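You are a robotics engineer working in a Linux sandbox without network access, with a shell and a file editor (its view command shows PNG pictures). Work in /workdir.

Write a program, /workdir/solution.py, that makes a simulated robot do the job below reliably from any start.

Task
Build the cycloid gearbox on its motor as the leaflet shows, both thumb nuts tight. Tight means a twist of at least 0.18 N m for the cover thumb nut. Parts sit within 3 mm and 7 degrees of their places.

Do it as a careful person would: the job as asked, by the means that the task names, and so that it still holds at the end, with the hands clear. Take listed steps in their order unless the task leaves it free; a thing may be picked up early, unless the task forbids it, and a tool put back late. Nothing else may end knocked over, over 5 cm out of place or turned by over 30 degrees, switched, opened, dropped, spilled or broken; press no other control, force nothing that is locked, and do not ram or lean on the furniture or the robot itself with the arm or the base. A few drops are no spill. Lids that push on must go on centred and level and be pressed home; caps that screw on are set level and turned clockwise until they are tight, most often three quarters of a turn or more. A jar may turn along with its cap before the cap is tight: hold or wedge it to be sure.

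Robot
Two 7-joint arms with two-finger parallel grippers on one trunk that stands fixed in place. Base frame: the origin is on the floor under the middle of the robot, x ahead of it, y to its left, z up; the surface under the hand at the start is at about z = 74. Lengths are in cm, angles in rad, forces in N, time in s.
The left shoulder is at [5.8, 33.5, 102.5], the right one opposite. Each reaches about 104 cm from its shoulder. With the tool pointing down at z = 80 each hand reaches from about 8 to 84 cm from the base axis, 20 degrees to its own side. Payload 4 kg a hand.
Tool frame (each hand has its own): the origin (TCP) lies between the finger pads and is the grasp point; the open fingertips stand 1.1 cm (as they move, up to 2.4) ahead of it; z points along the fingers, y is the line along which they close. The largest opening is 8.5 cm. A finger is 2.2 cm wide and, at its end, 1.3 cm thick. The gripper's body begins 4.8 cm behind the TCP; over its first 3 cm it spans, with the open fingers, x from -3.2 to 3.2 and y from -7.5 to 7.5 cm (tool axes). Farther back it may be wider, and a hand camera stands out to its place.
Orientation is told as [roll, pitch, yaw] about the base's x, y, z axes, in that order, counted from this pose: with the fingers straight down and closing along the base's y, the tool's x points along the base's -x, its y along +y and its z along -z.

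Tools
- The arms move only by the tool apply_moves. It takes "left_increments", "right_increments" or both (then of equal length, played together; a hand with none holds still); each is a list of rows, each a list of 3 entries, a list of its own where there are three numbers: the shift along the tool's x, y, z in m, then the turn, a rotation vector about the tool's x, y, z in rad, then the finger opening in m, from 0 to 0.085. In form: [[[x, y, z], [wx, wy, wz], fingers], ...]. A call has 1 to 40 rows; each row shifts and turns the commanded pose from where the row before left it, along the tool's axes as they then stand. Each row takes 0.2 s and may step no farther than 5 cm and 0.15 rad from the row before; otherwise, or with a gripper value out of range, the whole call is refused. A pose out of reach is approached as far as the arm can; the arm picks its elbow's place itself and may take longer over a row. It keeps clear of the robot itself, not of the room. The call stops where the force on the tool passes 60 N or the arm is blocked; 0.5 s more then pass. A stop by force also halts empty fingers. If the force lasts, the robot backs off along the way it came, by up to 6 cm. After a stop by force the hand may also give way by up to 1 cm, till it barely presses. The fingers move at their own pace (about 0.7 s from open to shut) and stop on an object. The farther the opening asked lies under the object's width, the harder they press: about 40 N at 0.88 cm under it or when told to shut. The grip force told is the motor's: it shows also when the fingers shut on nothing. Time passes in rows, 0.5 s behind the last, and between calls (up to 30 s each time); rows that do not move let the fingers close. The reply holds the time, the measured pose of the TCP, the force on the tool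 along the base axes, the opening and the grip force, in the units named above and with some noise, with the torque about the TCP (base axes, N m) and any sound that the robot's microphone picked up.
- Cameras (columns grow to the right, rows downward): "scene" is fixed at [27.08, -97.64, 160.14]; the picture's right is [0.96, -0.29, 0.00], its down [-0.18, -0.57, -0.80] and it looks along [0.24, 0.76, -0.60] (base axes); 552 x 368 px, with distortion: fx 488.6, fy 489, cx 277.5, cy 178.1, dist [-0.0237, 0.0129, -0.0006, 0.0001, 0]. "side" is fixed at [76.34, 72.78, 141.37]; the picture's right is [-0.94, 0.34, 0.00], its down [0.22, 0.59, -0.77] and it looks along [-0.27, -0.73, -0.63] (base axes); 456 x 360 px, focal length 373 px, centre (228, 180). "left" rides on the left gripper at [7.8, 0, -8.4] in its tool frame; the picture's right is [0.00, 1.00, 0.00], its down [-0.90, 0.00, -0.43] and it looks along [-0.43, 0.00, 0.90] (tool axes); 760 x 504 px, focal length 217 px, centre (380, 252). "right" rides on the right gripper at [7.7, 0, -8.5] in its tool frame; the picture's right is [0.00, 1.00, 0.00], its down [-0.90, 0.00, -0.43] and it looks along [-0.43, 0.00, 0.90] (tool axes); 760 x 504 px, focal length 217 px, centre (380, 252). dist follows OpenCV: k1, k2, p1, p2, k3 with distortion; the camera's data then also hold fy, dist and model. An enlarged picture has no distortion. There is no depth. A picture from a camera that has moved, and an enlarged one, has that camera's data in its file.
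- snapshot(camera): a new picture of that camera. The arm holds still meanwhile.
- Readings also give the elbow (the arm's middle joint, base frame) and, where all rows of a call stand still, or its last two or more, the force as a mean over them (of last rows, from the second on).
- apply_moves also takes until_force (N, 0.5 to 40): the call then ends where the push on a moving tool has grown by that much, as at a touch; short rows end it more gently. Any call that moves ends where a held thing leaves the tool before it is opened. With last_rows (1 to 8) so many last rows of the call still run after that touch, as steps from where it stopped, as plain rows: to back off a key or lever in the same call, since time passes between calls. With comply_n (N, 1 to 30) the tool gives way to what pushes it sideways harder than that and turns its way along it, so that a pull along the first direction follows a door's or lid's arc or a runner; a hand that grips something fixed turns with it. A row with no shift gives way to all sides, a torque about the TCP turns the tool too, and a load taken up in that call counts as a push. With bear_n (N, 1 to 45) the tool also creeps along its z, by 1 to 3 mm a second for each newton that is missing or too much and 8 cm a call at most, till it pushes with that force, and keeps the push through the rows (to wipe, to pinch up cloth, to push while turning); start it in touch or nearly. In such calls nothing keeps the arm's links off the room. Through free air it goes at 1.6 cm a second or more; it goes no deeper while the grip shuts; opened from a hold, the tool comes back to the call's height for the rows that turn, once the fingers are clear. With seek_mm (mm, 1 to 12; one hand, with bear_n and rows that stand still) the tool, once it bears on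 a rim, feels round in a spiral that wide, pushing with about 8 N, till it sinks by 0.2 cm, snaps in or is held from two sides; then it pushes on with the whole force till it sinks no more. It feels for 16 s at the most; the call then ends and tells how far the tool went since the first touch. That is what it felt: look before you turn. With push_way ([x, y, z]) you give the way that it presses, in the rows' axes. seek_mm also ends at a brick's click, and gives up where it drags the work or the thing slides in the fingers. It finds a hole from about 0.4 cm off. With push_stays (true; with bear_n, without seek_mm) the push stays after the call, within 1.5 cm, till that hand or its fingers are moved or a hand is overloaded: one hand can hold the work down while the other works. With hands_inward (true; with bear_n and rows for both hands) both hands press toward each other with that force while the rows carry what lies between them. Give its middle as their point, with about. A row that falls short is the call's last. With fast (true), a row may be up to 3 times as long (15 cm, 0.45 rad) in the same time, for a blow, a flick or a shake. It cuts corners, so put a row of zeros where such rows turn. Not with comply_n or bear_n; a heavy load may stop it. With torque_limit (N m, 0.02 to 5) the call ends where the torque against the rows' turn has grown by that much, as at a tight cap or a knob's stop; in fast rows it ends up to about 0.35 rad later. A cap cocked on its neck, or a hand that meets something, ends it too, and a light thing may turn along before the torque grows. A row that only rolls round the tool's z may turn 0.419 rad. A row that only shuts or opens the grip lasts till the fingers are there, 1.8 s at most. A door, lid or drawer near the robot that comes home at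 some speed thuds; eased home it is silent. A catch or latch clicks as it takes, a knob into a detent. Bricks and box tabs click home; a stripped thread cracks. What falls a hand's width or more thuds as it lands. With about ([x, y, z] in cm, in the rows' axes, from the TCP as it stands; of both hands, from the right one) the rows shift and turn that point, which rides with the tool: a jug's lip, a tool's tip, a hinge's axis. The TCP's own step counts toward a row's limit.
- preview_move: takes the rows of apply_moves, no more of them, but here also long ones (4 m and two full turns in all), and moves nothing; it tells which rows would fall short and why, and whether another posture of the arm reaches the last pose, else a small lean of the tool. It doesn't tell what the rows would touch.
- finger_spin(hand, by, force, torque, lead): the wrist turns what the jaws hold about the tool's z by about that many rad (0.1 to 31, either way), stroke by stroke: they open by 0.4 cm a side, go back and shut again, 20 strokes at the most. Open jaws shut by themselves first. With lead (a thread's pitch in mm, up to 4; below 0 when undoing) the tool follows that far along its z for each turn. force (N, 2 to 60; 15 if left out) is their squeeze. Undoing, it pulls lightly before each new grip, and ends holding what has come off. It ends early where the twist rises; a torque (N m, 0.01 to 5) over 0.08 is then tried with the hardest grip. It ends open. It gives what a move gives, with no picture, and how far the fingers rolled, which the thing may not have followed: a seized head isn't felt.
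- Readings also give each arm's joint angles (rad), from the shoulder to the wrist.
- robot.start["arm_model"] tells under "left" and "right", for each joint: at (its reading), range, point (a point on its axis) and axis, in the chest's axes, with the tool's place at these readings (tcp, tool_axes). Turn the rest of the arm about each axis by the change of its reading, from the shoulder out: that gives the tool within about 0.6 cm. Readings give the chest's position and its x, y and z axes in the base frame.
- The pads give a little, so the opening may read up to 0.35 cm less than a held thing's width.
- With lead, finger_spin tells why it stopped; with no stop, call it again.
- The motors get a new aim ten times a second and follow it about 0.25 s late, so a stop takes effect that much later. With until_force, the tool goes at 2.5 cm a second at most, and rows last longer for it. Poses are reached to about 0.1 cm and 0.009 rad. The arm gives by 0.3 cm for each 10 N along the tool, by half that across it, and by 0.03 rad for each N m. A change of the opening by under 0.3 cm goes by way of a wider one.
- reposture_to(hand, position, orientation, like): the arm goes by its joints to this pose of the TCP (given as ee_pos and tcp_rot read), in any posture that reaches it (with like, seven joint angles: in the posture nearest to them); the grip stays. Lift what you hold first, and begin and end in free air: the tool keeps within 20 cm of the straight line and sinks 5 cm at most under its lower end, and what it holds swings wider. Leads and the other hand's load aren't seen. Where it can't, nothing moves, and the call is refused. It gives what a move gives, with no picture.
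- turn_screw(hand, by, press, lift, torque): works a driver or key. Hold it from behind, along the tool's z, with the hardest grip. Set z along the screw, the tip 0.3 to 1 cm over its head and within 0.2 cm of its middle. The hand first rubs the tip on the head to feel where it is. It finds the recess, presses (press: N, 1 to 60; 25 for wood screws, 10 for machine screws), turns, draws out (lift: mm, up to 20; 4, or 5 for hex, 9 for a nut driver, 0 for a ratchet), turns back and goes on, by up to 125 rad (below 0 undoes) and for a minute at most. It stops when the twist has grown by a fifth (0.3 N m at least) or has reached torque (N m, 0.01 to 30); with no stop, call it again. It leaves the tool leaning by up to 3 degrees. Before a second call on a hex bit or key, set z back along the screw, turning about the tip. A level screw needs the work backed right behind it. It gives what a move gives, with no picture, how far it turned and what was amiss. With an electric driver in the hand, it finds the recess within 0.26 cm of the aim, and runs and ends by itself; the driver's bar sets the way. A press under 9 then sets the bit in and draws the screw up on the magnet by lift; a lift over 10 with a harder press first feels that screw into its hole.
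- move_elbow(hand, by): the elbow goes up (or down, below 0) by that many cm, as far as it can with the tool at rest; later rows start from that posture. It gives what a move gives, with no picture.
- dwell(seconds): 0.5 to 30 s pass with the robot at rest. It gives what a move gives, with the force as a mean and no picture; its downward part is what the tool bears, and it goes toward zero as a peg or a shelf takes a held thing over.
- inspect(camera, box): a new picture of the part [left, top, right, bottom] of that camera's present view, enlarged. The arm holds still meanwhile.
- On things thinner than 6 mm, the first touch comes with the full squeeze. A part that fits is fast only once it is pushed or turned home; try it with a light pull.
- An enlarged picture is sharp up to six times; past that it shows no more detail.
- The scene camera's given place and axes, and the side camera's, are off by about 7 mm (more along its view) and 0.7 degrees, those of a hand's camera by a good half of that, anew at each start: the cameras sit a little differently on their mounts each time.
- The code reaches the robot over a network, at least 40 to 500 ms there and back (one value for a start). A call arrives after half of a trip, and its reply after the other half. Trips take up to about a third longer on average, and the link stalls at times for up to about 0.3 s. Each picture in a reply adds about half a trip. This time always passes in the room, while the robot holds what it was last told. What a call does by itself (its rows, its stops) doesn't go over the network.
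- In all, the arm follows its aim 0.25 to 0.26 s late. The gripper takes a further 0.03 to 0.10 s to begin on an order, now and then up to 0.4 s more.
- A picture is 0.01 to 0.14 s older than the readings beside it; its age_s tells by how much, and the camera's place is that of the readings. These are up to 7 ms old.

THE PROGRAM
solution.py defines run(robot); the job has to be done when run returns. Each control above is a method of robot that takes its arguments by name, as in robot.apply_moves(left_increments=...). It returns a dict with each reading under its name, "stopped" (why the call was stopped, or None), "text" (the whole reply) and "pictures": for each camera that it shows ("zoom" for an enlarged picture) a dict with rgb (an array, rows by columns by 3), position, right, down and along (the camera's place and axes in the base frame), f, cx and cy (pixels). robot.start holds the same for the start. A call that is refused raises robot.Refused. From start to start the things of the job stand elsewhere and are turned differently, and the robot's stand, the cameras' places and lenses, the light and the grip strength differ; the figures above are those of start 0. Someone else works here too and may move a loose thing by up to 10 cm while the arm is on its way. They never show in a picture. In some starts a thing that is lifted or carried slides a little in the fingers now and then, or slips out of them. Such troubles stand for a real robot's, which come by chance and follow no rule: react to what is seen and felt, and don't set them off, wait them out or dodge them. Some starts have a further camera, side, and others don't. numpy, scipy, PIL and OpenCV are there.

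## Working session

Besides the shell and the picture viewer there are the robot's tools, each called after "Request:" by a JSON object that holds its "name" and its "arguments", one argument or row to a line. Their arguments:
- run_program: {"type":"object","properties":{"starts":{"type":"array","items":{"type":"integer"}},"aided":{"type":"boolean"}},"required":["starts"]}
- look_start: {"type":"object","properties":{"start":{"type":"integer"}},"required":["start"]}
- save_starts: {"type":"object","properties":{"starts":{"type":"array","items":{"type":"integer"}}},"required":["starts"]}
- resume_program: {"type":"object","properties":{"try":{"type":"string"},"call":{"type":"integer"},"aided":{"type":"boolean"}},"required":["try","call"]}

Start 0 reads:
clock: 0.0
left_ee_pos: [48.67, 24.19, 103.35]
left_tcp_rot: [0.0, 0.0, 0.0]
left_contact_force: [0.4, 0.6, -0.5]
left_wrist_torque: [0.0, 0.0, 0.02]
left_opening: 8.51
left_grip_force: 0.0
left_joint angles: [-0.342, 0.433, -0.82, 1.492, 0.319, 1.354, 2.641]
left_elbow: [22.25, 39.36, 140.9]
right_ee_pos: [41.25, -20.33, 108.98]
right_tcp_rot: [0.002, 0.0, 0.0]
right_contact_force: [0.7, -0.2, -0.1]
right_wrist_torque: [0.01, 0.01, 0.01]
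right_opening: 8.52
right_grip_force: 0.1
right_joint angles: [-0.494, 0.316, -1.131, 1.529, 0.286, 1.477, 2.496]
right_elbow: [16.73, -39.55, 142.87]
chest position: [-0.01, 0.0, 102.47]
chest axes: [[1.0, 0.0, 0.0], [0.0, 1.0, 0.0], [0.0, 0.0, 1.0]]
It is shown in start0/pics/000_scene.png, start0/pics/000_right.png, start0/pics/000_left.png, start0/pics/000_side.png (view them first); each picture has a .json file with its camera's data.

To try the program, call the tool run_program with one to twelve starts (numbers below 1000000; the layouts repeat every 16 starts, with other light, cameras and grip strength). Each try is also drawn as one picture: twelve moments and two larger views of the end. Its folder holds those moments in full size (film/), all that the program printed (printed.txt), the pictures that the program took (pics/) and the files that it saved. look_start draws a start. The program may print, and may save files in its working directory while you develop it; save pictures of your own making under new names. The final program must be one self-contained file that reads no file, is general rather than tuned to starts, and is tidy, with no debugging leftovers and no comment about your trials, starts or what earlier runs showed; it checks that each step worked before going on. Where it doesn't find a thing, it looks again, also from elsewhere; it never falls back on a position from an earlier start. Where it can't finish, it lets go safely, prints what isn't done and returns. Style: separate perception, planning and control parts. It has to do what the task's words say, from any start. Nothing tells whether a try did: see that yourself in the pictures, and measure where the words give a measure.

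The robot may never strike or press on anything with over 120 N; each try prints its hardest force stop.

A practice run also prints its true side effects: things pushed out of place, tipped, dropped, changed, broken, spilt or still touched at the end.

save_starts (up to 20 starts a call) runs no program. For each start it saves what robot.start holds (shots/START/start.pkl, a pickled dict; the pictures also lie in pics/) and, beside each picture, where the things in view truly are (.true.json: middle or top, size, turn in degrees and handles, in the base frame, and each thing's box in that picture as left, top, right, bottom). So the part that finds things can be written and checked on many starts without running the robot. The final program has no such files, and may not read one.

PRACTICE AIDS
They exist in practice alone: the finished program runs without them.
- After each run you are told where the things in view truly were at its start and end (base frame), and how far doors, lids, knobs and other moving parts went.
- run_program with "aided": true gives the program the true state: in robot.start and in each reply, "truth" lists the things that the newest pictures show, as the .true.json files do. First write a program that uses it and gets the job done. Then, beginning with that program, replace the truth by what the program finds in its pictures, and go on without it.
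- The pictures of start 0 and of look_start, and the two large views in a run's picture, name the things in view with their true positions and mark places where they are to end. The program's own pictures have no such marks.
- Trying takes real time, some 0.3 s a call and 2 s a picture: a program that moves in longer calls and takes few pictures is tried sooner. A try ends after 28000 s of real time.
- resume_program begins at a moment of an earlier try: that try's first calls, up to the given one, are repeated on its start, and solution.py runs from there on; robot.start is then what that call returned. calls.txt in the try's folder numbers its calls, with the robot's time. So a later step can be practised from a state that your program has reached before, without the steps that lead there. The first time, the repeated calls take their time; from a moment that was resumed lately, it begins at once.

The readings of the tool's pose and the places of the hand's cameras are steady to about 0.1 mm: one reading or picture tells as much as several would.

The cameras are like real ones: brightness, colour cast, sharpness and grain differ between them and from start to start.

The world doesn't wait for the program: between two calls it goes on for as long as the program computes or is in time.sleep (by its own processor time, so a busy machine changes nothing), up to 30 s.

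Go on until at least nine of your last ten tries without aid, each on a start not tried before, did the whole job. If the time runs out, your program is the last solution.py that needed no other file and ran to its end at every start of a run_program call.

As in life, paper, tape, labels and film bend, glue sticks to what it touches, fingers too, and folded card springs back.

```bash
cd /workdir; ls -laR . | head -60; nproc; free -g; python3 -c "import cv2, scipy, numpy; print(cv2.__version__, scipy.__version__, numpy.__version__)"
```

```text
.:
total 16
drwxr-xr-x  4 agent agent 4096 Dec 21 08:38 .
drwxr-xr-x 22 root  root  4096 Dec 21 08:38 ..
drwxr-xr-x  2 agent agent 4096 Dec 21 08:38 pics
drwxr-xr-x  3 agent agent 4096 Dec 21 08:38 start0

./pics:
total 8
drwxr-xr-x 2 agent agent 4096 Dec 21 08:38 .
drwxr-xr-x 4 agent agent 4096 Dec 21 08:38 ..

./start0:
total 12
drwxr-xr-x 3 agent agent 4096 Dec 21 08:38 .
drwxr-xr-x 4 agent agent 4096 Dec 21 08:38 ..
drwxr-xr-x 2 agent agent 4096 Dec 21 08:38 pics

./start0/pics:
total 1484
drwxr-xr-x 2 agent agent   4096 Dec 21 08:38 .
drwxr-xr-x 3 agent agent   4096 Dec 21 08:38 ..
-rw-r--r-- 1 agent agent    191 Jan  1  1970 000_left.json
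-rw-r--r-- 1 agent agent 459203 Jan  1  1970 000_left.png
-rw-r--r-- 1 agent agent    191 Jan  1  1970 000_right.json
-rw-r--r-- 1 agent agent 468727 Jan  1  1970 000_right.png
-rw-r--r-- 1 agent agent    276 Jan  1  1970 000_scene.json
-rw-r--r-- 1 agent agent 294561 Jan  1  1970 000_scene.png
-rw-r--r-- 1 agent agent    195 Jan  1  1970 000_side.json
-rw-r--r-- 1 agent agent 265892 Jan  1  1970 000_side.png
2
               total        used        free      shared  buff/cache   available
Mem:               3           0           3           0           0           3
Swap:              0           0           0
4.12.0 1.16.1 2.3.5
```

View /workdir/start0/pics/000_scene.png

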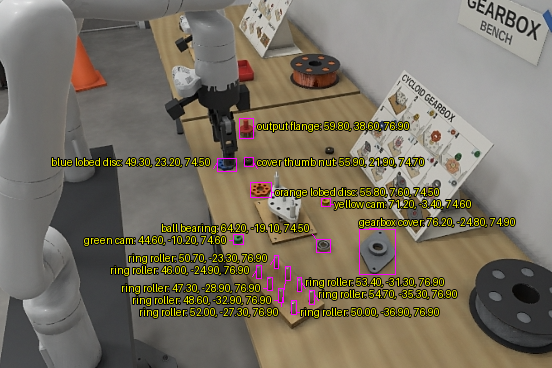

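View /workdir/start0/pics/000_right.png

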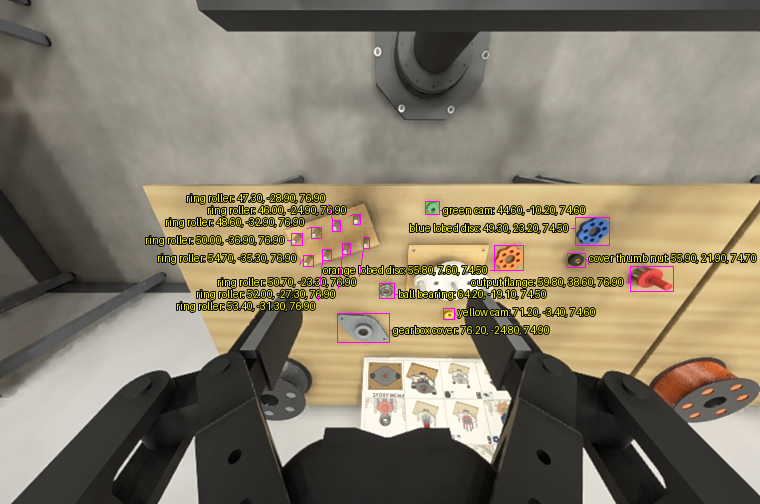

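View /workdir/start0/pics/000_left.png

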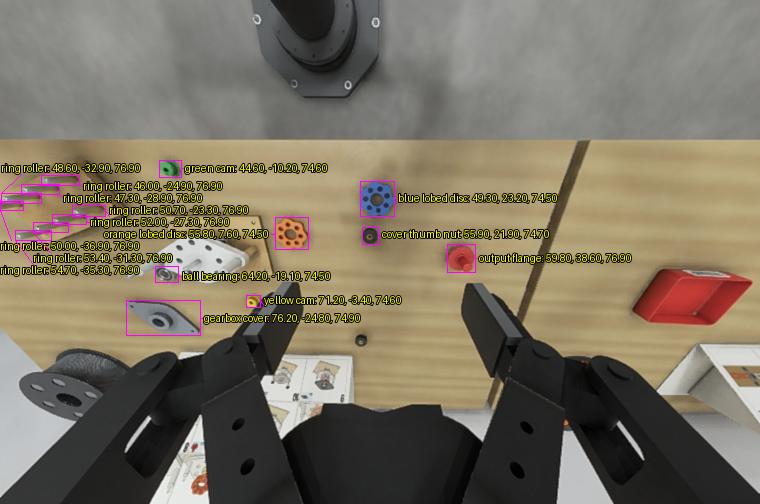

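View /workdir/start0/pics/000_side.png

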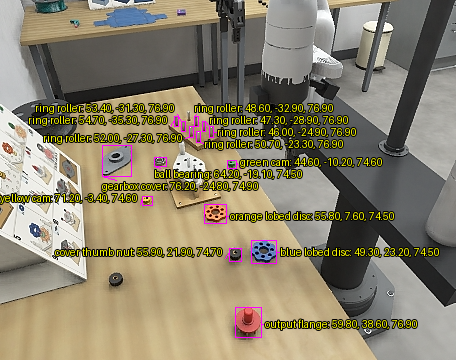

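Request:
{"name": "save_starts", "arguments": {
  "starts": [0,1,2,3,4,5,6,7,8,9,10,11,12,13,14,15]
}}

```text
shots/0: start.pkl, pics/000_scene.true.json, pics/000_right.true.json, pics/000_left.true.json, pics/000_side.true.json
shots/1: start.pkl, pics/000_scene.true.json, pics/000_right.true.json, pics/000_left.true.json, pics/000_side.true.json
shots/2: start.pkl, pics/000_scene.true.json, pics/000_right.true.json, pics/000_left.true.json, pics/000_side.true.json
shots/3: start.pkl, pics/000_scene.true.json, pics/000_right.true.json, pics/000_left.true.json, pics/000_side.true.json
shots/4: start.pkl, pics/000_scene.true.json, pics/000_right.true.json, pics/000_left.true.json, pics/000_side.true.json
shots/5: start.pkl, pics/000_scene.true.json, pics/000_right.true.json, pics/000_left.true.json, pics/000_side.true.json
shots/6: start.pkl, pics/000_scene.true.json, pics/000_right.true.json, pics/000_left.true.json, pics/000_side.true.json
shots/7: start.pkl, pics/000_scene.true.json, pics/000_right.true.json, pics/000_left.true.json, pics/000_side.true.json
shots/8: start.pkl, pics/000_scene.true.json, pics/000_right.true.json, pics/000_left.true.json, pics/000_side.true.json
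shots/9: start.pkl, pics/000_scene.true.json, pics/000_right.true.json, pics/000_left.true.json, pics/000_side.true.json
shots/10: start.pkl, pics/000_scene.true.json, pics/000_right.true.json, pics/000_left.true.json, pics/000_side.true.json
shots/11: start.pkl, pics/000_scene.true.json, pics/000_right.true.json, pics/000_left.true.json, pics/000_side.true.json
shots/12: start.pkl, pics/000_scene.true.json, pics/000_right.true.json, pics/000_left.true.json, pics/000_side.true.json
shots/13: start.pkl, pics/000_scene.true.json, pics/000_right.true.json, pics/000_left.true.json, pics/000_side.true.json
shots/14: start.pkl, pics/000_scene.true.json, pics/000_right.true.json, pics/000_left.true.json, pics/000_side.true.json
shots/15: start.pkl, pics/000_scene.true.json, pics/000_right.true.json, pics/000_left.true.json, pics/000_side.true.json
```

```bash
cd /workdir; cat start0/pics/*.json; ls -R shots | head -40
```

```text
{"position": [40.86, 24.17, 111.74], "right": [-0.001, 1.0, 0.001], "down": [0.9034, 0.0006, 0.4287], "along": [0.4287, 0.0013, -0.9034], "f": 217.4, "cx": 380.0, "cy": 252.0, "age_s": 0.036}{"position": [33.46, -20.32, 117.41], "right": [-0.0009, 1.0, 0.0017], "down": [0.9032, 0.0, 0.4293], "along": [0.4293, 0.0019, -0.9032], "f": 217.4, "cx": 380.0, "cy": 252.0, "age_s": 0.047}{"position": [27.08, -97.64, 160.14], "right": [0.9556, -0.2946, 0.0], "down": [-0.1767, -0.5731, -0.8002], "along": [0.2357, 0.7647, -0.5998], "f": 488.6, "cx": 277.5, "cy": 178.1, "fy": 489.0, "dist": [-0.0237, 0.0129, -0.0006, 0.0001, 0], "model": "radial", "age_s": 0.045}{"position": [76.34, 72.78, 141.37], "right": [-0.9392, 0.3433, 0.0], "down": [0.2175, 0.595, -0.7738], "along": [-0.2657, -0.7267, -0.6335], "f": 372.9, "cx": 228.0, "cy": 180.0, "age_s": 0.086}shots:
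0
1
10
11
12
13
14
15
2
3
4
5
6
7
8
9

shots/0:
pics
start.pkl

shots/0/pics:
000_left.json
000_left.png
000_left.true.json
000_right.json
000_right.png
000_right.true.json
000_scene.json
000_scene.png
000_scene.true.json
000_side.json
000_side.png
000_side.true.json

shots/1:
pics
start.pkl
```

```bash
cd /workdir; cat shots/0/pics/000_right.true.json; echo; python3 -c "
import pickle
s=pickle.load(open('shots/0/start.pkl','rb'))
for k,v in s.items():
    if k=='pictures':
        for c,p in v.items(): print(c,{a:(b if a!='rgb' else b.shape) for a,b in p.items()})
    else: print(k,repr(v))
"; for i in $(seq 0 15); do ls shots/$i/pics | grep -c side; done
```

```text
{"time_s": 0.0, "things": [{"name": "yellow cam", "centre": [71.2, -3.4, 74.6], "size": [2.6, 2.6, 1.2], "yaw": -17.0, "tilt": 0, "foot_top_z": [74.0, 75.2], "box": [443, 308, 454, 319]}, {"name": "orange lobed disc", "centre": [55.8, 7.6, 74.5], "size": [5.7, 5.8, 1.0], "yaw": -151.0, "tilt": 0, "foot_top_z": [74.0, 75.0], "box": [494, 245, 523, 270]}, {"name": "green cam", "centre": [44.6, -10.2, 74.6], "size": [2.6, 2.6, 1.2], "yaw": -2.0, "tilt": 0, "foot_top_z": [74.0, 75.2], "box": [425, 201, 439, 214]}, {"name": "blue lobed disc", "centre": [49.3, 23.2, 74.5], "size": [5.7, 5.8, 1.0], "yaw": -172.0, "tilt": 0, "foot_top_z": [74.0, 75.0], "box": [575, 217, 609, 245]}, {"name": "ring roller", "centre": [46.0, -24.9, 76.9], "size": [1.0, 1.0, 4.6], "yaw": -71.0, "tilt": 0, "foot_top_z": [74.6, 79.2], "box": [353, 214, 360, 224]}, {"name": "ring roller", "centre": [47.3, -28.9, 76.9], "size": [1.0, 1.0, 4.6], "yaw": -71.0, "tilt": 0, "foot_top_z": [74.6, 79.2], "box": [332, 220, 340, 231]}, {"name": "ring roller", "centre": [48.6, -32.9, 76.9], "size": [1.0, 1.0, 4.6], "yaw": -71.0, "tilt": 0, "foot_top_z":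 [74.6, 79.2], "box": [311, 227, 321, 238]}, {"name": "ring roller", "centre": [50.0, -36.9, 76.9], "size": [1.0, 1.0, 4.6], "yaw": -71.0, "tilt": 0, "foot_top_z": [74.6, 79.2], "box": [291, 233, 302, 245]}, {"name": "ring roller", "centre": [50.7, -23.3, 76.9], "size": [1.0, 1.0, 4.6], "yaw": -71.0, "tilt": 0, "foot_top_z": [74.6, 79.2], "box": [363, 237, 369, 248]}, {"name": "ring roller", "centre": [52.0, -27.3, 76.9], "size": [1.0, 1.0, 4.6], "yaw": -71.0, "tilt": 0, "foot_top_z": [74.6, 79.2], "box": [342, 243, 350, 254]}, {"name": "ring roller", "centre": [53.4, -31.3, 76.9], "size": [1.0, 1.0, 4.6], "yaw": -71.0, "tilt": 0, "foot_top_z": [74.6, 79.2], "box": [322, 249, 331, 260]}, {"name": "ring roller", "centre": [54.7, -35.3, 76.9], "size": [1.0, 1.0, 4.6], "yaw": -71.0, "tilt": 0, "foot_top_z": [74.6, 79.2], "box": [303, 255, 313, 266]}, {"name": "output flange", "centre": [59.8, 38.6, 76.9], "size": [4.8, 4.8, 5.8], "yaw": 89.0, "tilt": 0, "foot_top_z": [74.0, 79.8], "box": [630, 266, 673, 291]}, {"name": "ball bearing", "centre": [64.2, -19.1, 74.5], "size": [3.5, 3.5, 1.0], "yaw": -109.0, "tilt": 0, "foot_top_z": [74.0, 75.0], "box": [379, 283, 394, 298]}, {"name": "gearbox cover", "centre": [76.2, -24.8, 74.9], "size": [15.2, 8.6, 1.8], "yaw": 56.0, "tilt": 0, "foot_top_z": [74.0, 75.8], "box": [337, 313, 389, 342]}, {"name": "cover thumb nut", "centre": [55.9, 21.9, 74.7], "size": [2.8, 2.8, 1.5], "yaw": 172.0, "tilt": 0, "foot_top_z": [74.0, 75.5], "box": [567, 253, 585, 267]}]}
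stopped None
text 'clock: 0.0\nleft_ee_pos: [48.67, 24.19, 103.35]\nleft_tcp_rot: [0.0, 0.0, 0.0]\nleft_contact_force: [0.4, 0.6, -0.5]\nleft_wrist_torque: [0.0, 0.0, 0.02]\nleft_opening: 8.51\nleft_grip_force: 0.0\nleft_joint angles: [-0.342, 0.433, -0.82, 1.492, 0.319, 1.354, 2.641]\nleft_elbow: [22.25, 39.36, 140.9]\nright_ee_pos: [41.25, -20.33, 108.98]\nright_tcp_rot: [0.002, 0.0, 0.0]\nright_contact_force: [0.7, -0.2, -0.1]\nright_wrist_torque: [0.01, 0.01, 0.01]\nright_opening: 8.52\nright_grip_force: 0.1\nright_joint angles: [-0.494, 0.316, -1.131, 1.529, 0.286, 1.477, 2.496]\nright_elbow: [16.73, -39.55, 142.87]\nchest position: [-0.01, 0.0, 102.47]\nchest axes: [[1.0, 0.0, 0.0], [0.0, 1.0, 0.0], [0.0, 0.0, 1.0]]'
clock 0.0
left_ee_pos [48.67, 24.19, 103.35]
left_tcp_rot [0.0, 0.0, 0.0]
left_contact_force [0.4, 0.6, -0.5]
left_wrist_torque [0.0, 0.0, 0.02]
left_opening 8.51
left_grip_force 0.0
left_joint angles [-0.342, 0.433, -0.82, 1.492, 0.319, 1.354, 2.641]
left_elbow [22.25, 39.36, 140.9]
right_ee_pos [41.25, -20.33, 108.98]
right_tcp_rot [0.002, 0.0, 0.0]
right_contact_force [0.7, -0.2, -0.1]
right_wrist_torque [0.01, 0.01, 0.01]
right_opening 8.52
right_grip_force 0.1
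right_joint angles [-0.494, 0.316, -1.131, 1.529, 0.286, 1.477, 2.496]
right_elbow [16.73, -39.55, 142.87]
chest position [-0.01, 0.0, 102.47]
chest axes [[1.0, 0.0, 0.0], [0.0, 1.0, 0.0], [0.0, 0.0, 1.0]]
scene {'position': array([ 27.08, -97.64, 160.14]), 'right': array([ 0.9556, -0.2946,  0.    ]), 'down': array([-0.1767, -0.5731, -0.8002]), 'along': array([ 0.2357,  0.7647, -0.5998]), 'f': 488.6, 'cx': 277.5, 'cy': 178.1, 'fy': 489.0, 'dist': array([-0.0237,  0.0129, -0.0006,  0.0001,  0.    ]), 'model': 'radial', 'age_s': 0.045, 'rgb': (368, 552, 3)}
right {'position': array([ 33.46, -20.32, 117.41]), 'right': array([-9.0e-04,  1.0e+00,  1.7e-03]), 'down': array([0.9032, 0.    , 0.4293]), 'along': array([ 0.4293,  0.0019, -0.9032]), 'f': 217.4, 'cx': 380.0, 'cy': 252.0, 'age_s': 0.047, 'rgb': (504, 760, 3)}
left {'position': array([ 40.86,  24.17, 111.74]), 'right': array([-0.001,  1.   ,  0.001]), 'down': array([9.034e-01, 6.000e-04, 4.287e-01]), 'along': array([ 0.4287,  0.0013, -0.9034]), 'f': 217.4, 'cx': 380.0, 'cy': 252.0, 'age_s': 0.036, 'rgb': (504, 760, 3)}
side {'position': array([ 76.34,  72.78, 141.37]), 'right': array([-0.9392,  0.3433,  0.    ]), 'down': array([ 0.2175,  0.595 , -0.7738]), 'along': array([-0.2657, -0.7267, -0.6335]), 'f': 372.9, 'cx': 228.0, 'cy': 180.0, 'age_s': 0.086, 'rgb': (360, 456, 3)}
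arm_model {'left': {'at': [-0.34208, 0.43319, -0.81978, 1.49261, 0.31957, 1.35438, 2.64138], 'range': [[-3.05433, 3.05433], [-2.19911, 2.19911], [-3.05433, 3.05433], [0.03491, 2.53073], [-3.05433, 3.05433], [-2.04204, 2.04204], [-3.05433, 3.05433]], 'point': [[6.0, 33.0, -12.84], [5.82, 33.51, 0.0], [13.93, 37.07, 19.09], [21.99, 39.48, 38.38], [39.61, 29.17, 34.11], [48.68, 24.19, 31.83], [48.67, 24.17, 15.09]], 'axis': [[0.0, 0.0, -1.0], [-0.3354, 0.9421, 0.0], [0.3955, 0.1408, 0.9076], [0.3961, 0.8654, -0.3069], [0.8571, -0.4684, -0.2147], [0.4796, 0.8775, 0.0], [0.0, 0.0, -1.0]], 'slides': [False, False, False, False, False, False, False], 'tcp': [48.67, 24.17, 0.88], 'tool_axes': [[-1.0, 0.0, 0.0], [0.0, 1.0, 0.0], [0.0, 0.0, -1.0]]}, 'right': {'at': [-0.49358, 0.31573, -1.13167, 1.52943, 0.28606, 1.4769, 2.49565], 'range': [[-3.05433, 3.05433], [-2.19911, 2.19911], [-3.05433, 3.05433], [0.03491, 2.53073], [-3.05433, 3.05433], [-2.04204, 2.04204], [-3.05433, 3.05433]], 'point': [[6.0, -33.0, -12.84], [5.75, -33.47, 0.0], [11.2, -37.13, 20.0], [16.6, -39.73, 40.17], [32.82, -26.74, 38.42], [41.23, -20.38, 37.44], [41.24, -20.35, 20.7]], 'axis': [[0.0, 0.0, 1.0], [0.4737, 0.8807, 0.0], [-0.2735, 0.1471, -0.9505], [-0.5564, 0.7819, 0.2811], [-0.7953, -0.5991, 0.0926], [-0.6017, 0.7987, 0.0002], [-0.0009, -0.0009, 1.0]], 'slides': [False, False, False, False, False, False, False], 'tcp': [41.25, -20.34, 6.49], 'tool_axes': [[-1.0, 0.0003, -0.0009], [0.0003, 1.0, 0.0009], [0.0009, 0.0009, -1.0]]}}
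3
3
3
3
3
3
3
3
3
3
3
3
3
3
3
3
```

```bash
cd /workdir; mkdir -p v; python3 -c "
import cv2,numpy as np
for cam in ['scene','right','left']:
  for h in range(2):
    ims=[cv2.imread(f'shots/{i}/pics/000_{cam}.png') for i in range(8*h,8*h+8)]
    H=max(i.shape[0] for i in ims);W=max(i.shape[1] for i in ims)
    ims=[cv2.copyMakeBorder(i,0,H-i.shape[0],0,W-i.shape[1],0) for i in ims]
    cv2.imwrite(f'v/{cam}{h}.png',np.vstack([np.hstack(ims[2*r:2*r+2]) for r in range(4)]))
"
```

```text
(no output)
```

View /workdir/v/scene0.png

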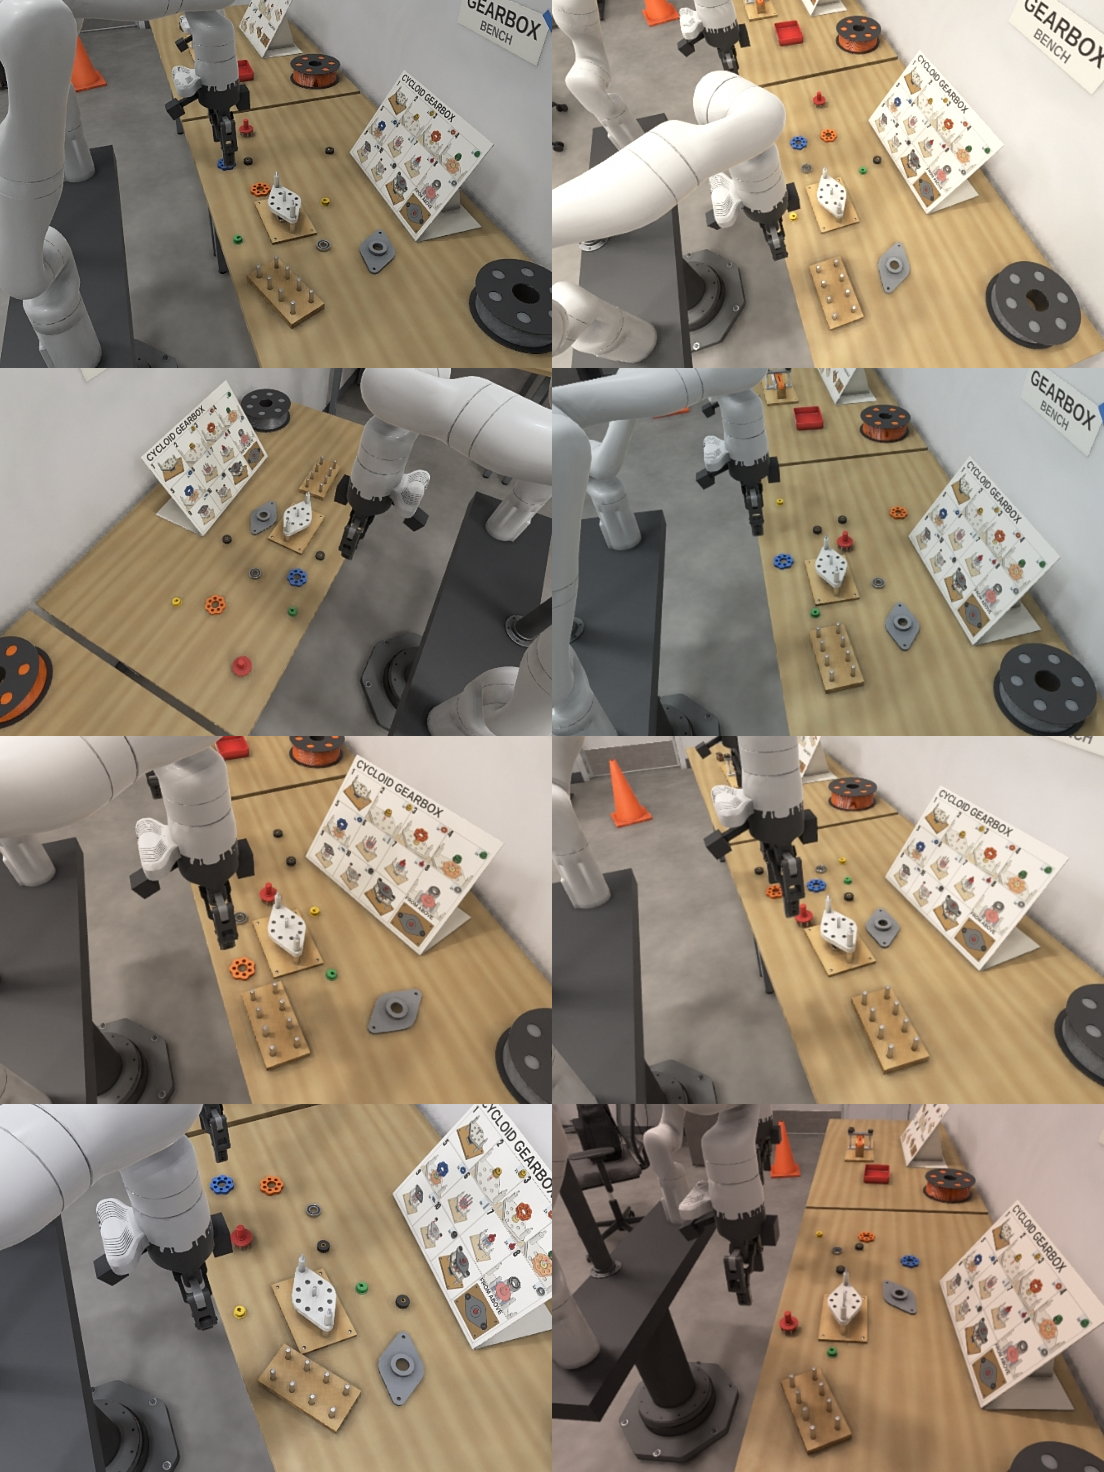

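View /workdir/v/scene1.png

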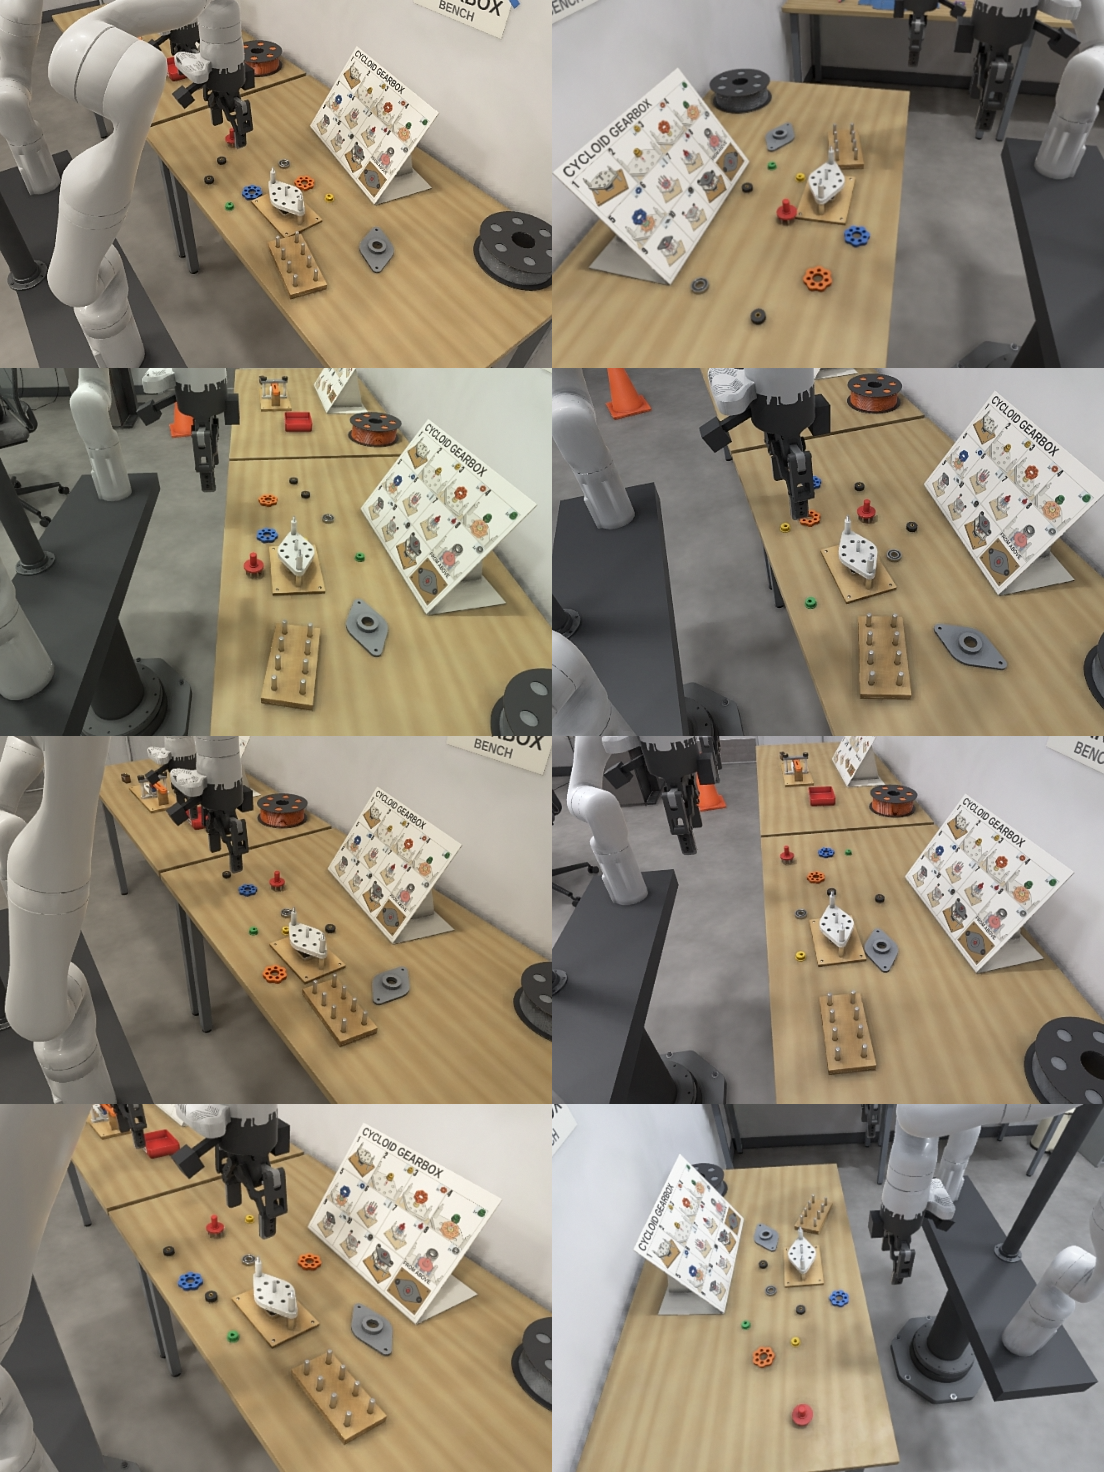

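```bash
cd /workdir; python3 -c "
import json,glob,pickle
for i in range(16):
    T={}
    for f in glob.glob(f'shots/{i}/pics/*.true.json'):
        for t in json.load(open(f))['things']:
            T[(t['name'],tuple(t['centre']))]=t
    s=pickle.load(open(f'shots/{i}/start.pkl','rb'))
    print(i,[k for k in s if k in('side','scene','left','right')],s['left_ee_pos'],s['right_ee_pos'],s['chest position'])
    r=0
    for k,t in sorted(T.items()):
        if k[0]=='ring roller':
            r+=1
            if r>1: continue
        print('   ',t['name'],t['centre'],t['size'],t['yaw'])
    print('    rollers',r)
" | head -150
```

```text
0 [] [48.67, 24.19, 103.35] [41.25, -20.33, 108.98] [-0.01, 0.0, 102.47]
    ball bearing [64.2, -19.1, 74.5] [3.5, 3.5, 1.0] -109.0
    blue lobed disc [49.3, 23.2, 74.5] [5.7, 5.8, 1.0] -172.0
    cover thumb nut [55.9, 21.9, 74.7] [2.8, 2.8, 1.5] 172.0
    gearbox cover [76.2, -24.8, 74.9] [15.2, 8.6, 1.8] 56.0
    green cam [44.6, -10.2, 74.6] [2.6, 2.6, 1.2] -2.0
    orange lobed disc [55.8, 7.6, 74.5] [5.7, 5.8, 1.0] -151.0
    output flange [59.8, 38.6, 76.9] [4.8, 4.8, 5.8] 89.0
    ring roller [46.0, -24.9, 76.9] [1.0, 1.0, 4.6] -71.0
    yellow cam [71.2, -3.4, 74.6] [2.6, 2.6, 1.2] -17.0
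    rollers 8
1 [] [44.95, 9.72, 111.22] [44.81, -30.72, 106.19] [-0.0, 0.01, 102.45]
    ball bearing [59.9, 4.3, 74.5] [3.5, 3.5, 1.0] -154.0
    blue lobed disc [60.5, 15.9, 74.5] [5.7, 5.8, 1.0] 8.0
    cover thumb nut [83.4, 0.2, 74.7] [2.8, 2.8, 1.5] -132.0
    gearbox cover [73.3, -35.3, 74.9] [15.2, 8.6, 1.8] -128.0
    green cam [77.4, -2.2, 74.6] [2.6, 2.6, 1.2] -152.0
    orange lobed disc [71.5, 15.8, 74.5] [5.7, 5.8, 1.0] 155.0
    output flange [73.2, 32.6, 76.9] [4.8, 4.8, 5.8] 92.0
    ring roller [53.1, -30.5, 76.9] [1.0, 1.0, 4.6] -89.0
    yellow cam [51.0, -11.7, 74.6] [2.6, 2.6, 1.2] 139.0
    rollers 8
2 [] [40.77, 21.29, 111.69] [44.1, -61.0, 105.77] [0.01, -0.01, 102.48]
    ball bearing [66.1, 20.2, 74.5] [3.5, 3.5, 1.0] 101.0
    blue lobed disc [54.8, 15.2, 74.5] [5.7, 5.8, 1.0] -73.0
    cover thumb nut [52.1, 5.3, 74.7] [2.8, 2.8, 1.5] 165.0
    gearbox cover [74.8, 0.6, 74.9] [15.2, 8.6, 1.8] -85.0
    green cam [50.8, 25.4, 74.6] [2.6, 2.6, 1.2] -2.0
    orange lobed disc [70.3, 34.2, 74.5] [5.7, 5.8, 1.0] 24.0
    output flange [54.5, 45.1, 76.9] [4.8, 4.8, 5.8] -119.0
    ring roller [63.3, -17.8, 76.9] [1.0, 1.0, 4.6] -87.0
    yellow cam [80.4, 38.9, 74.6] [2.6, 2.6, 1.2] 68.0
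    rollers 8
3 [] [45.12, 30.32, 104.78] [44.53, -11.51, 111.97] [-0.01, 0.0, 102.5]
    ball bearing [75.8, -0.2, 74.5] [3.5, 3.5, 1.0] 51.0
    blue lobed disc [51.6, 13.7, 74.5] [5.7, 5.8, 1.0] 44.0
    cover thumb nut [72.3, 28.3, 74.7] [2.8, 2.8, 1.5] -19.0
    gearbox cover [77.6, -15.5, 74.9] [15.2, 8.6, 1.8] 77.0
    green cam [56.8, -7.1, 74.6] [2.6, 2.6, 1.2] -89.0
    orange lobed disc [90.8, 28.5, 74.5] [5.7, 5.8, 1.0] 2.0
    output flange [70.3, 16.5, 76.9] [4.8, 4.8, 5.8] -5.0
    ring roller [56.0, -15.5, 76.9] [1.0, 1.0, 4.6] -87.0
    yellow cam [54.3, 41.8, 74.6] [2.6, 2.6, 1.2] -121.0
    rollers 8
4 [] [42.99, 16.35, 105.43] [47.07, -27.2, 108.78] [0.0, 0.02, 102.48]
    ball bearing [54.8, -0.5, 74.5] [3.5, 3.5, 1.0] 8.0
    blue lobed disc [61.1, 18.8, 74.5] [5.7, 5.8, 1.0] 134.0
    cover thumb nut [74.0, 27.0, 74.7] [2.8, 2.8, 1.5] -35.0
    gearbox cover [79.2, -35.3, 74.9] [15.2, 8.6, 1.8] 18.0
    green cam [69.9, -22.8, 74.6] [2.6, 2.6, 1.2] -50.0
    orange lobed disc [51.5, -14.8, 74.5] [5.7, 5.8, 1.0] -118.0
    output flange [63.7, 3.5, 76.9] [4.8, 4.8, 5.8] -47.0
    ring roller [51.5, -27.8, 76.9] [1.0, 1.0, 4.6] -89.0
    yellow cam [73.2, -4.5, 74.6] [2.6, 2.6, 1.2] 26.0
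    rollers 8
5 [] [51.05, 18.61, 104.81] [46.94, -27.42, 106.01] [0.0, 0.02, 102.49]
    ball bearing [71.6, 22.4, 74.5] [3.5, 3.5, 1.0] 19.0
    blue lobed disc [67.2, 14.6, 74.5] [5.7, 5.8, 1.0] -59.0
    cover thumb nut [73.5, 5.7, 74.7] [2.8, 2.8, 1.5] -43.0
    gearbox cover [76.6, -8.9, 74.9] [15.2, 8.6, 1.8] 67.0
    green cam [76.8, 13.6, 74.6] [2.6, 2.6, 1.2] 143.0
    orange lobed disc [55.3, 16.1, 74.5] [5.7, 5.8, 1.0] 106.0
    output flange [58.5, 0.8, 76.9] [4.8, 4.8, 5.8] 49.0
    ring roller [60.2, -42.8, 76.9] [1.0, 1.0, 4.6] -94.0
    yellow cam [79.6, 24.3, 74.6] [2.6, 2.6, 1.2] -90.0
    rollers 8
6 [] [52.82, 12.75, 103.04] [41.39, -20.04, 108.01] [-0.01, -0.01, 102.48]
    ball bearing [73.8, 13.3, 74.5] [3.5, 3.5, 1.0] 140.0
    blue lobed disc [56.2, 28.8, 74.5] [5.7, 5.8, 1.0] -137.0
    cover thumb nut [81.3, -16.0, 74.7] [2.8, 2.8, 1.5] -91.0
    gearbox cover [74.4, -28.6, 74.9] [15.2, 8.6, 1.8] -122.0
    green cam [75.1, -9.8, 74.6] [2.6, 2.6, 1.2] 122.0
    orange lobed disc [67.4, 24.2, 74.5] [5.7, 5.8, 1.0] 110.0
    output flange [55.3, 10.6, 76.9] [4.8, 4.8, 5.8] -40.0
    ring roller [50.6, -22.4, 76.9] [1.0, 1.0, 4.6] -55.0
    yellow cam [49.3, -6.2, 74.6] [2.6, 2.6, 1.2] -84.0
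    rollers 8
7 [] [45.49, 6.8, 103.31] [53.18, -38.84, 103.37] [0.0, -0.02, 102.48]
    ball bearing [64.6, 14.8, 74.5] [3.5, 3.5, 1.0] -2.0
    blue lobed disc [87.5, 10.4, 74.5] [5.7, 5.8, 1.0] 170.0
    cover thumb nut [66.3, 4.0, 74.7] [2.8, 2.8, 1.5] -86.0
    gearbox cover [83.1, -6.6, 74.9] [15.2, 8.6, 1.8] 118.0
    green cam [66.1, -28.2, 74.6] [2.6, 2.6, 1.2] 117.0
    orange lobed disc [74.2, 23.8, 74.5] [5.7, 5.8, 1.0] -164.0
    output flange [54.7, -21.0, 76.9] [4.8, 4.8, 5.8] -92.0
    ring roller [58.5, -39.3, 76.9] [1.0, 1.0, 4.6] -63.0
    yellow cam [57.9, 24.3, 74.6] [2.6, 2.6, 1.2] 51.0
    rollers 8
8 [] [45.34, 7.57, 108.26] [38.44, -25.22, 113.64] [0.0, -0.0, 102.46]
    ball bearing [69.5, 1.4, 74.5] [3.5, 3.5, 1.0] -1.0
    blue lobed disc [54.6, -4.4, 74.5] [5.7, 5.8, 1.0] 56.0
    cover thumb nut [46.8, 7.0, 74.7] [2.8, 2.8, 1.5] 127.0
    gearbox cover [69.6, -39.9, 74.9] [15.2, 8.6, 1.8] -132.0
    green cam [46.5, -5.8, 74.6] [2.6, 2.6, 1.2] 23.0
    orange lobed disc [69.3, -9.3, 74.5] [5.7, 5.8, 1.0] -42.0
    output flange [62.0, 19.7, 76.9] [4.8, 4.8, 5.8] 160.0
    ring roller [45.6, -38.7, 76.9] [1.0, 1.0, 4.6] -105.0
    yellow cam [71.4, -18.4, 74.6] [2.6, 2.6, 1.2] -104.0
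    rollers 8
9 [] [36.45, 9.16, 113.71] [46.19, -28.65, 105.23] [-0.0, -0.0, 102.49]
    ball bearing [83.3, 19.6, 74.5] [3.5, 3.5, 1.0] 81.0
    blue lobed disc [54.4, 0.8, 74.5] [5.7, 5.8, 1.0] 40.0
    cover thumb nut [83.8, -10.5, 74.7] [2.8, 2.8, 1.5] -172.0
    gearbox cover [82.2, -35.1, 74.9] [15.2, 8.6, 1.8] -96.0
    green cam [80.4, -20.8, 74.6] [2.6, 2.6, 1.2] -149.0
    orange lobed disc [60.5, 13.7, 74.5] [5.7, 5.8, 1.0] 94.0
    output flange [71.1, -2.3, 76.9] [4.8, 4.8, 5.8] 139.0
    ring roller [58.3, -26.0, 76.9] [1.0, 1.0, 4.6] -77.0
    yellow cam [71.6, -17.1, 74.6] [2.6, 2.6, 1.2] -112.0
    rollers 8
10 [] [42.44, 17.71, 110.69] [42.12, -18.43, 107.68] [0.02, -0.0, 102.5]
    ball bearing [69.8, 14.6, 74.5] [3.5, 3.5, 1.0] 39.0
    blue lobed disc [52.2, 7.7, 74.5] [5.7, 5.8, 1.0] -9.0
    cover thumb nut [62.0, 36.3, 74.7] [2.8, 2.8, 1.5] 4.0
    gearbox cover [71.4, -24.8, 74.9] [15.2, 8.6, 1.8] 92.0
    green cam [75.0, -2.7, 74.6] [2.6, 2.6, 1.2] -154.0
    orange lobed disc [53.3, 25.5, 74.5] [5.7, 5.8, 1.0] -165.0
    output flange [48.4, -6.4, 76.9] [4.8, 4.8, 5.8] 14.0
    ring roller [51.4, -38.8, 76.9] [1.0, 1.0, 4.6] -103.0
    yellow cam [61.4, 4.4, 74.6] [2.6, 2.6, 1.2] 55.0
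    rollers 8
11 [] [41.07, 20.71, 111.14] [40.39, -21.97, 112.41] [0.01, -0.01, 102.49]
    ball bearing [68.3, -5.1, 74.5] [3.5, 3.5, 1.0] -25.0
    blue lobed disc [58.9, 29.6, 74.5] [5.7, 5.8, 1.0] -157.0
    cover thumb nut [76.8, 2.3, 74.7] [2.8, 2.8, 1.5] 79.0
    gearbox cover [71.2, -32.6, 74.9] [15.2, 8.6, 1.8] 122.0
    green cam [45.3, -11.8, 74.6] [2.6, 2.6, 1.2] -168.0
    orange lobed disc [53.7, 14.9, 74.5] [5.7, 5.8, 1.0] -179.0
    output flange [67.7, 10.3, 76.9] [4.8, 4.8, 5.8] -62.0
    ring roller [49.6, -33.9, 76.9] [1.0, 1.0, 4.6] -111.0
    yellow cam [46.7, 13.4, 74.6] [2.6, 2.6, 1.2] 124.0
    rollers 8
12 [] [49.58, 22.3, 102.84] [40.88, -21.03, 110.91] [0.0, 0.01, 102.5]
    ball bearing [68.8, 2.6, 74.5] [3.5, 3.5, 1.0] 88.0
    blue lobed disc [64.9, 19.2, 74.5] [5.7, 5.8, 1.0] -121.0
    cover thumb nut [63.1, 30.5, 74.7] [2.8, 2.8, 1.5] 92.0
    gearbox cover [74.6, -35.1, 74.9] [15.2, 8.6, 1.8] -157.0
    green cam [56.6, -0.1, 74.6] [2.6, 2.6, 1.2] -33.0
    orange lobed disc [52.9, -18.1, 74.5] [5.7, 5.8, 1.0] -127.0
    output flange [73.6, 16.5, 76.9] [4.8, 4.8, 5.8] -108.0
    ring roller [55.6, -41.9, 76.9] [1.0, 1.0, 4.6] -96.0
    yellow cam [64.4, -4.5, 74.6] [2.6, 2.6, 1.2] -44.0
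    rollers 8
13 [] [38.29, 25.45, 112.03] [36.83, -7.55, 113.06] [0.01, 0.01, 102.48]
    ball bearing [55.4, 15.6, 74.5] [3.5, 3.5, 1.0] 93.0
    blue lobed disc [67.8, 48.0, 74.5] [5.7, 5.8, 1.0] 103.0
    cover thumb nut [79.1, 18.6, 74.7] [2.8, 2.8, 1.5] -29.0
    gearbox cover [74.0, -1.3, 74.9] [15.2, 8.6, 1.8] 82.0
    green cam [75.6, 46.8, 74.6] [2.6, 2.6, 1.2] -24.0
    orange lobed disc [62.1, 33.3, 74.5] [5.7, 5.8, 1.0] -56.0
```

```bash
cd /workdir; cat > lib0.py <<'EOF'
import numpy as np, cv2, pickle
from scipy.spatial.transform import Rotation as Rot
R0=np.diag([-1.,1,-1])
def rot(rpy): return Rot.from_euler('xyz',rpy).as_matrix()@R0
class Arm:
    def __init__(s,robot,h):
        s.r=robot;s.h=h;s.last=robot.start
        s.p=np.array(robot.start[h+'_ee_pos'],float);s.R=rot(robot.start[h+'_tcp_rot']);s.g=robot.start[h+'_opening']
        s.g=min(s.g,8.5)
    def go(s,p=None,R=None,g=None,step=4.5,**kw):
        p=s.p if p is None else np.array(p,float);R=s.R if R is None else R;g=s.g if g is None else g
        rv=Rot.from_matrix(s.R.T@R).as_rotvec()
        n=max(1,int(np.ceil(max(np.linalg.norm(p-s.p)/step,np.linalg.norm(rv)/0.14))))
        rows=[];Rc=s.R.copy()
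        for i in range(n):
            rows.append([list(Rc.T@(p-s.p)/n/100),list(rv/n),g/100]);Rc=Rc@Rot.from_rotvec(rv/n).as_matrix()
        o=s.r.apply_moves(**{s.h+'_increments':rows},**kw)
        s.p=p;s.R=R;s.g=g;s.last=o
        return o
EOF
cat lib0.py > solution.py; cat >> solution.py <<'EOF'
def save(name,pic):
    cv2.imwrite(name+'.png',pic['rgb'][:,:,::-1]); pickle.dump(pic,open(name+'.pkl','wb'))
def run(robot):
    a=Arm(robot,'right')
    o=a.go([62,-12,104],rot([0,-0.6,0]))
    print(o['text'],o.keys(),o['pictures'].keys())
    o=robot.snapshot(camera='right');print(o['text'])
    save('leaf',o['pictures']['right'])
    for i,b in enumerate([[250,100,510,360],[250,100,380,230],[380,100,510,230],[250,230,380,360]]):
        o=robot.inspect(camera='right',box=b);print(o['text'],{k:v for k,v in o['pictures']['zoom'].items() if k!='rgb'},o['pictures']['zoom']['rgb'].shape)
        save('leafz%d'%i,o['pictures']['zoom'])
    o=robot.inspect(camera='scene',box=[340,60,510,250]);save('sc',o['pictures']['zoom'])
EOF
```

```text
(no output)
```

Request:
{"name": "run_program", "arguments": {
  "starts": [0],
  "aided": true
}}

```text
start 0: the program ran to its end; ended at 5 s after 7 calls; force stops 0; side effects: none; picture: runs/002_start0/film.png
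truly, at the start (base frame, cm): yellow cam middle [71.2, -3.4, 74.6], turned -17.0 degrees; orange lobed disc middle [55.8, 7.6, 74.5], turned -151.0 degrees; green cam middle [44.6, -10.2, 74.6], turned -2.0 degrees; blue lobed disc middle [49.3, 23.2, 74.5], turned -172.0 degrees; ring roller middle [46.0, -24.9, 76.9], turned -71.0 degrees; ring roller middle [47.3, -28.9, 76.9], turned -71.0 degrees; ring roller middle [48.6, -32.9, 76.9], turned -71.0 degrees; ring roller middle [50.0, -36.9, 76.9], turned -71.0 degrees; ring roller middle [50.7, -23.3, 76.9], turned -71.0 degrees; ring roller middle [52.0, -27.3, 76.9], turned -71.0 degrees; ring roller middle [53.4, -31.3, 76.9], turned -71.0 degrees; ring roller middle [54.7, -35.3, 76.9], turned -71.0 degrees; output flange middle [59.8, 38.6, 76.9], turned 89.0 degrees; ball bearing middle [64.2, -19.1, 74.5], turned -109.0 degrees; gearbox cover middle [76.2, -24.8, 74.9], turned 56.0 degrees; cover thumb nut middle [55.9, 21.9, 74.7], turned 172.0 degrees
truly, at the end (base frame, cm): yellow cam middle [71.2, -3.4, 74.6], turned -17.0 degrees; orange lobed disc middle [55.8, 7.6, 74.5], turned -151.0 degrees; green cam middle [44.6, -10.2, 74.6], turned -2.0 degrees; blue lobed disc middle [49.3, 23.2, 74.5], turned -172.0 degrees; ring roller middle [46.0, -24.9, 76.9], turned -71.0 degrees; ring roller middle [47.3, -28.9, 76.9], turned -71.0 degrees; ring roller middle [48.6, -32.9, 76.9], turned -71.0 degrees; ring roller middle [50.0, -36.9, 76.9], turned -71.0 degrees; ring roller middle [50.7, -23.3, 76.9], turned -71.0 degrees; ring roller middle [52.0, -27.3, 76.9], turned -71.0 degrees; ring roller middle [53.4, -31.3, 76.9], turned -71.0 degrees; ring roller middle [54.7, -35.3, 76.9],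 turned -71.0 degrees; output flange middle [59.8, 38.6, 76.9], turned 89.0 degrees; ball bearing middle [64.2, -19.1, 74.5], turned -109.0 degrees; gearbox cover middle [76.2, -24.8, 74.9], turned 56.0 degrees; cover thumb nut middle [55.9, 21.9, 74.7], turned 172.0 degrees
clock: 1.9
left_ee_pos: [48.66, 24.19, 103.36]
left_tcp_rot: [0.0, 0.0, 0.0]
left_contact_force: [0.5, -0.9, -0.6]
left_wrist_torque: [-0.01, 0.0, -0.02]
left_opening: 8.51
left_grip_force: 0.2
left_joint angles: [-0.342, 0.433, -0.82, 1.492, 0.319, 1.354, 2.641]
left_elbow: [22.25, 39.36, 140.9]
right_ee_pos: [61.88, -12.0, 104.05]
right_tcp_rot: [-0.004, -0.599, 0.0]
right_contact_force: [-0.5, -0.6, 0.4]
right_wrist_torque: [-0.01, -0.01, -0.01]
right_opening: 8.52
right_grip_force: 0.1
right_joint angles: [-0.038, 0.483, -0.813, 1.588, 0.941, 0.892, 2.009]
right_elbow: [25.34, -34.53, 139.97]
right joints allow a turn about the tool's z of: [6.283, -1.222]
chest position: [-0.01, 0.0, 102.47]
chest axes: [[1.0, 0.0, 0.0], [0.0, 1.0, 0.0], [0.0, 0.0, 1.0]] dict_keys(['stopped', 'text', 'clock', 'left_ee_pos', 'left_tcp_rot', 'left_contact_force', 'left_wrist_torque', 'left_opening', 'left_grip_force', 'left_joint angles', 'left_elbow', 'right_ee_pos', 'right_tcp_rot', 'right_contact_force', 'right_wrist_torque', 'right_opening', 'right_grip_force', 'right_joint angles', 'right_elbow', "right joints allow a turn about the tool's z of", 'chest position', 'chest axes', 'truth', 'pictures']) dict_keys([])
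taken
1.94 times; it has an f, cx and cy of its own {'position': array([ 50.69, -12.09, 106.65]), 'right': array([ 6.e-04,  1.e+00, -9.e-04]), 'down': array([5.007e-01, 4.000e-04, 8.657e-01]), 'along': array([ 0.8657, -0.0009, -0.5007]), 'f': 421.4, 'cx': 380.0, 'cy': 294.6, 'age_s': 0.022} (504, 760, 3)
3.88 times; it has an f, cx and cy of its own {'position': array([ 50.69, -12.08, 106.66]), 'right': array([ 5.e-04,  1.e+00, -9.e-04]), 'down': array([5.006e-01, 5.000e-04, 8.657e-01]), 'along': array([ 8.657e-01, -8.000e-04, -5.006e-01]), 'f': 842.9, 'cx': 632.0, 'cy': 589.3, 'age_s': 0.037} (504, 760, 3)
3.88 times; it has an f, cx and cy of its own {'position': array([ 50.69, -12.08, 106.65]), 'right': array([ 6.e-04,  1.e+00, -9.e-04]), 'down': array([5.007e-01, 5.000e-04, 8.657e-01]), 'along': array([ 0.8657, -0.0009, -0.5007]), 'f': 842.9, 'cx': 128.0, 'cy': 589.3, 'age_s': 0.043} (504, 760, 3)
3.88 times; it has an f, cx and cy of its own {'position': array([ 50.69, -12.08, 106.65]), 'right': array([ 6.e-04,  1.e+00, -9.e-04]), 'down': array([5.008e-01, 5.000e-04, 8.656e-01]), 'along': array([ 0.8656, -0.0009, -0.5008]), 'f': 842.9, 'cx': 632.0, 'cy': 85.3, 'age_s': 0.035} (504, 760, 3)
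```

```bash
cd /workdir; ls -R runs/002_start0; cat runs/002_start0/calls.txt
```

```text
runs/002_start0:
calls.txt
film
film.png
leaf.pkl
leaf.png
leafz0.pkl
leafz0.png
leafz1.pkl
leafz1.png
leafz2.pkl
leafz2.png
leafz3.pkl
leafz3.png
pics
printed.txt
sc.pkl
sc.png
solution.py

runs/002_start0/film:
00_0s.png
01_0s.png
02_0s.png
03_0s.png
04_0s.png
05_0s.png
06_5s.png
07_5s.png
08_5s.png
09_5s.png
10_5s.png
11_5s.png

runs/002_start0/pics:
000_left.json
000_left.png
000_right.json
000_right.png
000_scene.json
000_scene.png
000_side.json
000_side.png
002_right.json
002_right.png
003_zoom.json
003_zoom.png
004_zoom.json
004_zoom.png
005_zoom.json
005_zoom.png
006_zoom.json
006_zoom.png
007_zoom.json
007_zoom.png
1 1.9 s apply_moves
2 2.2 s snapshot
3 2.7 s inspect
4 3.2 s inspect
5 3.7 s inspect
6 4.2 s inspect
7 4.7 s inspect
```

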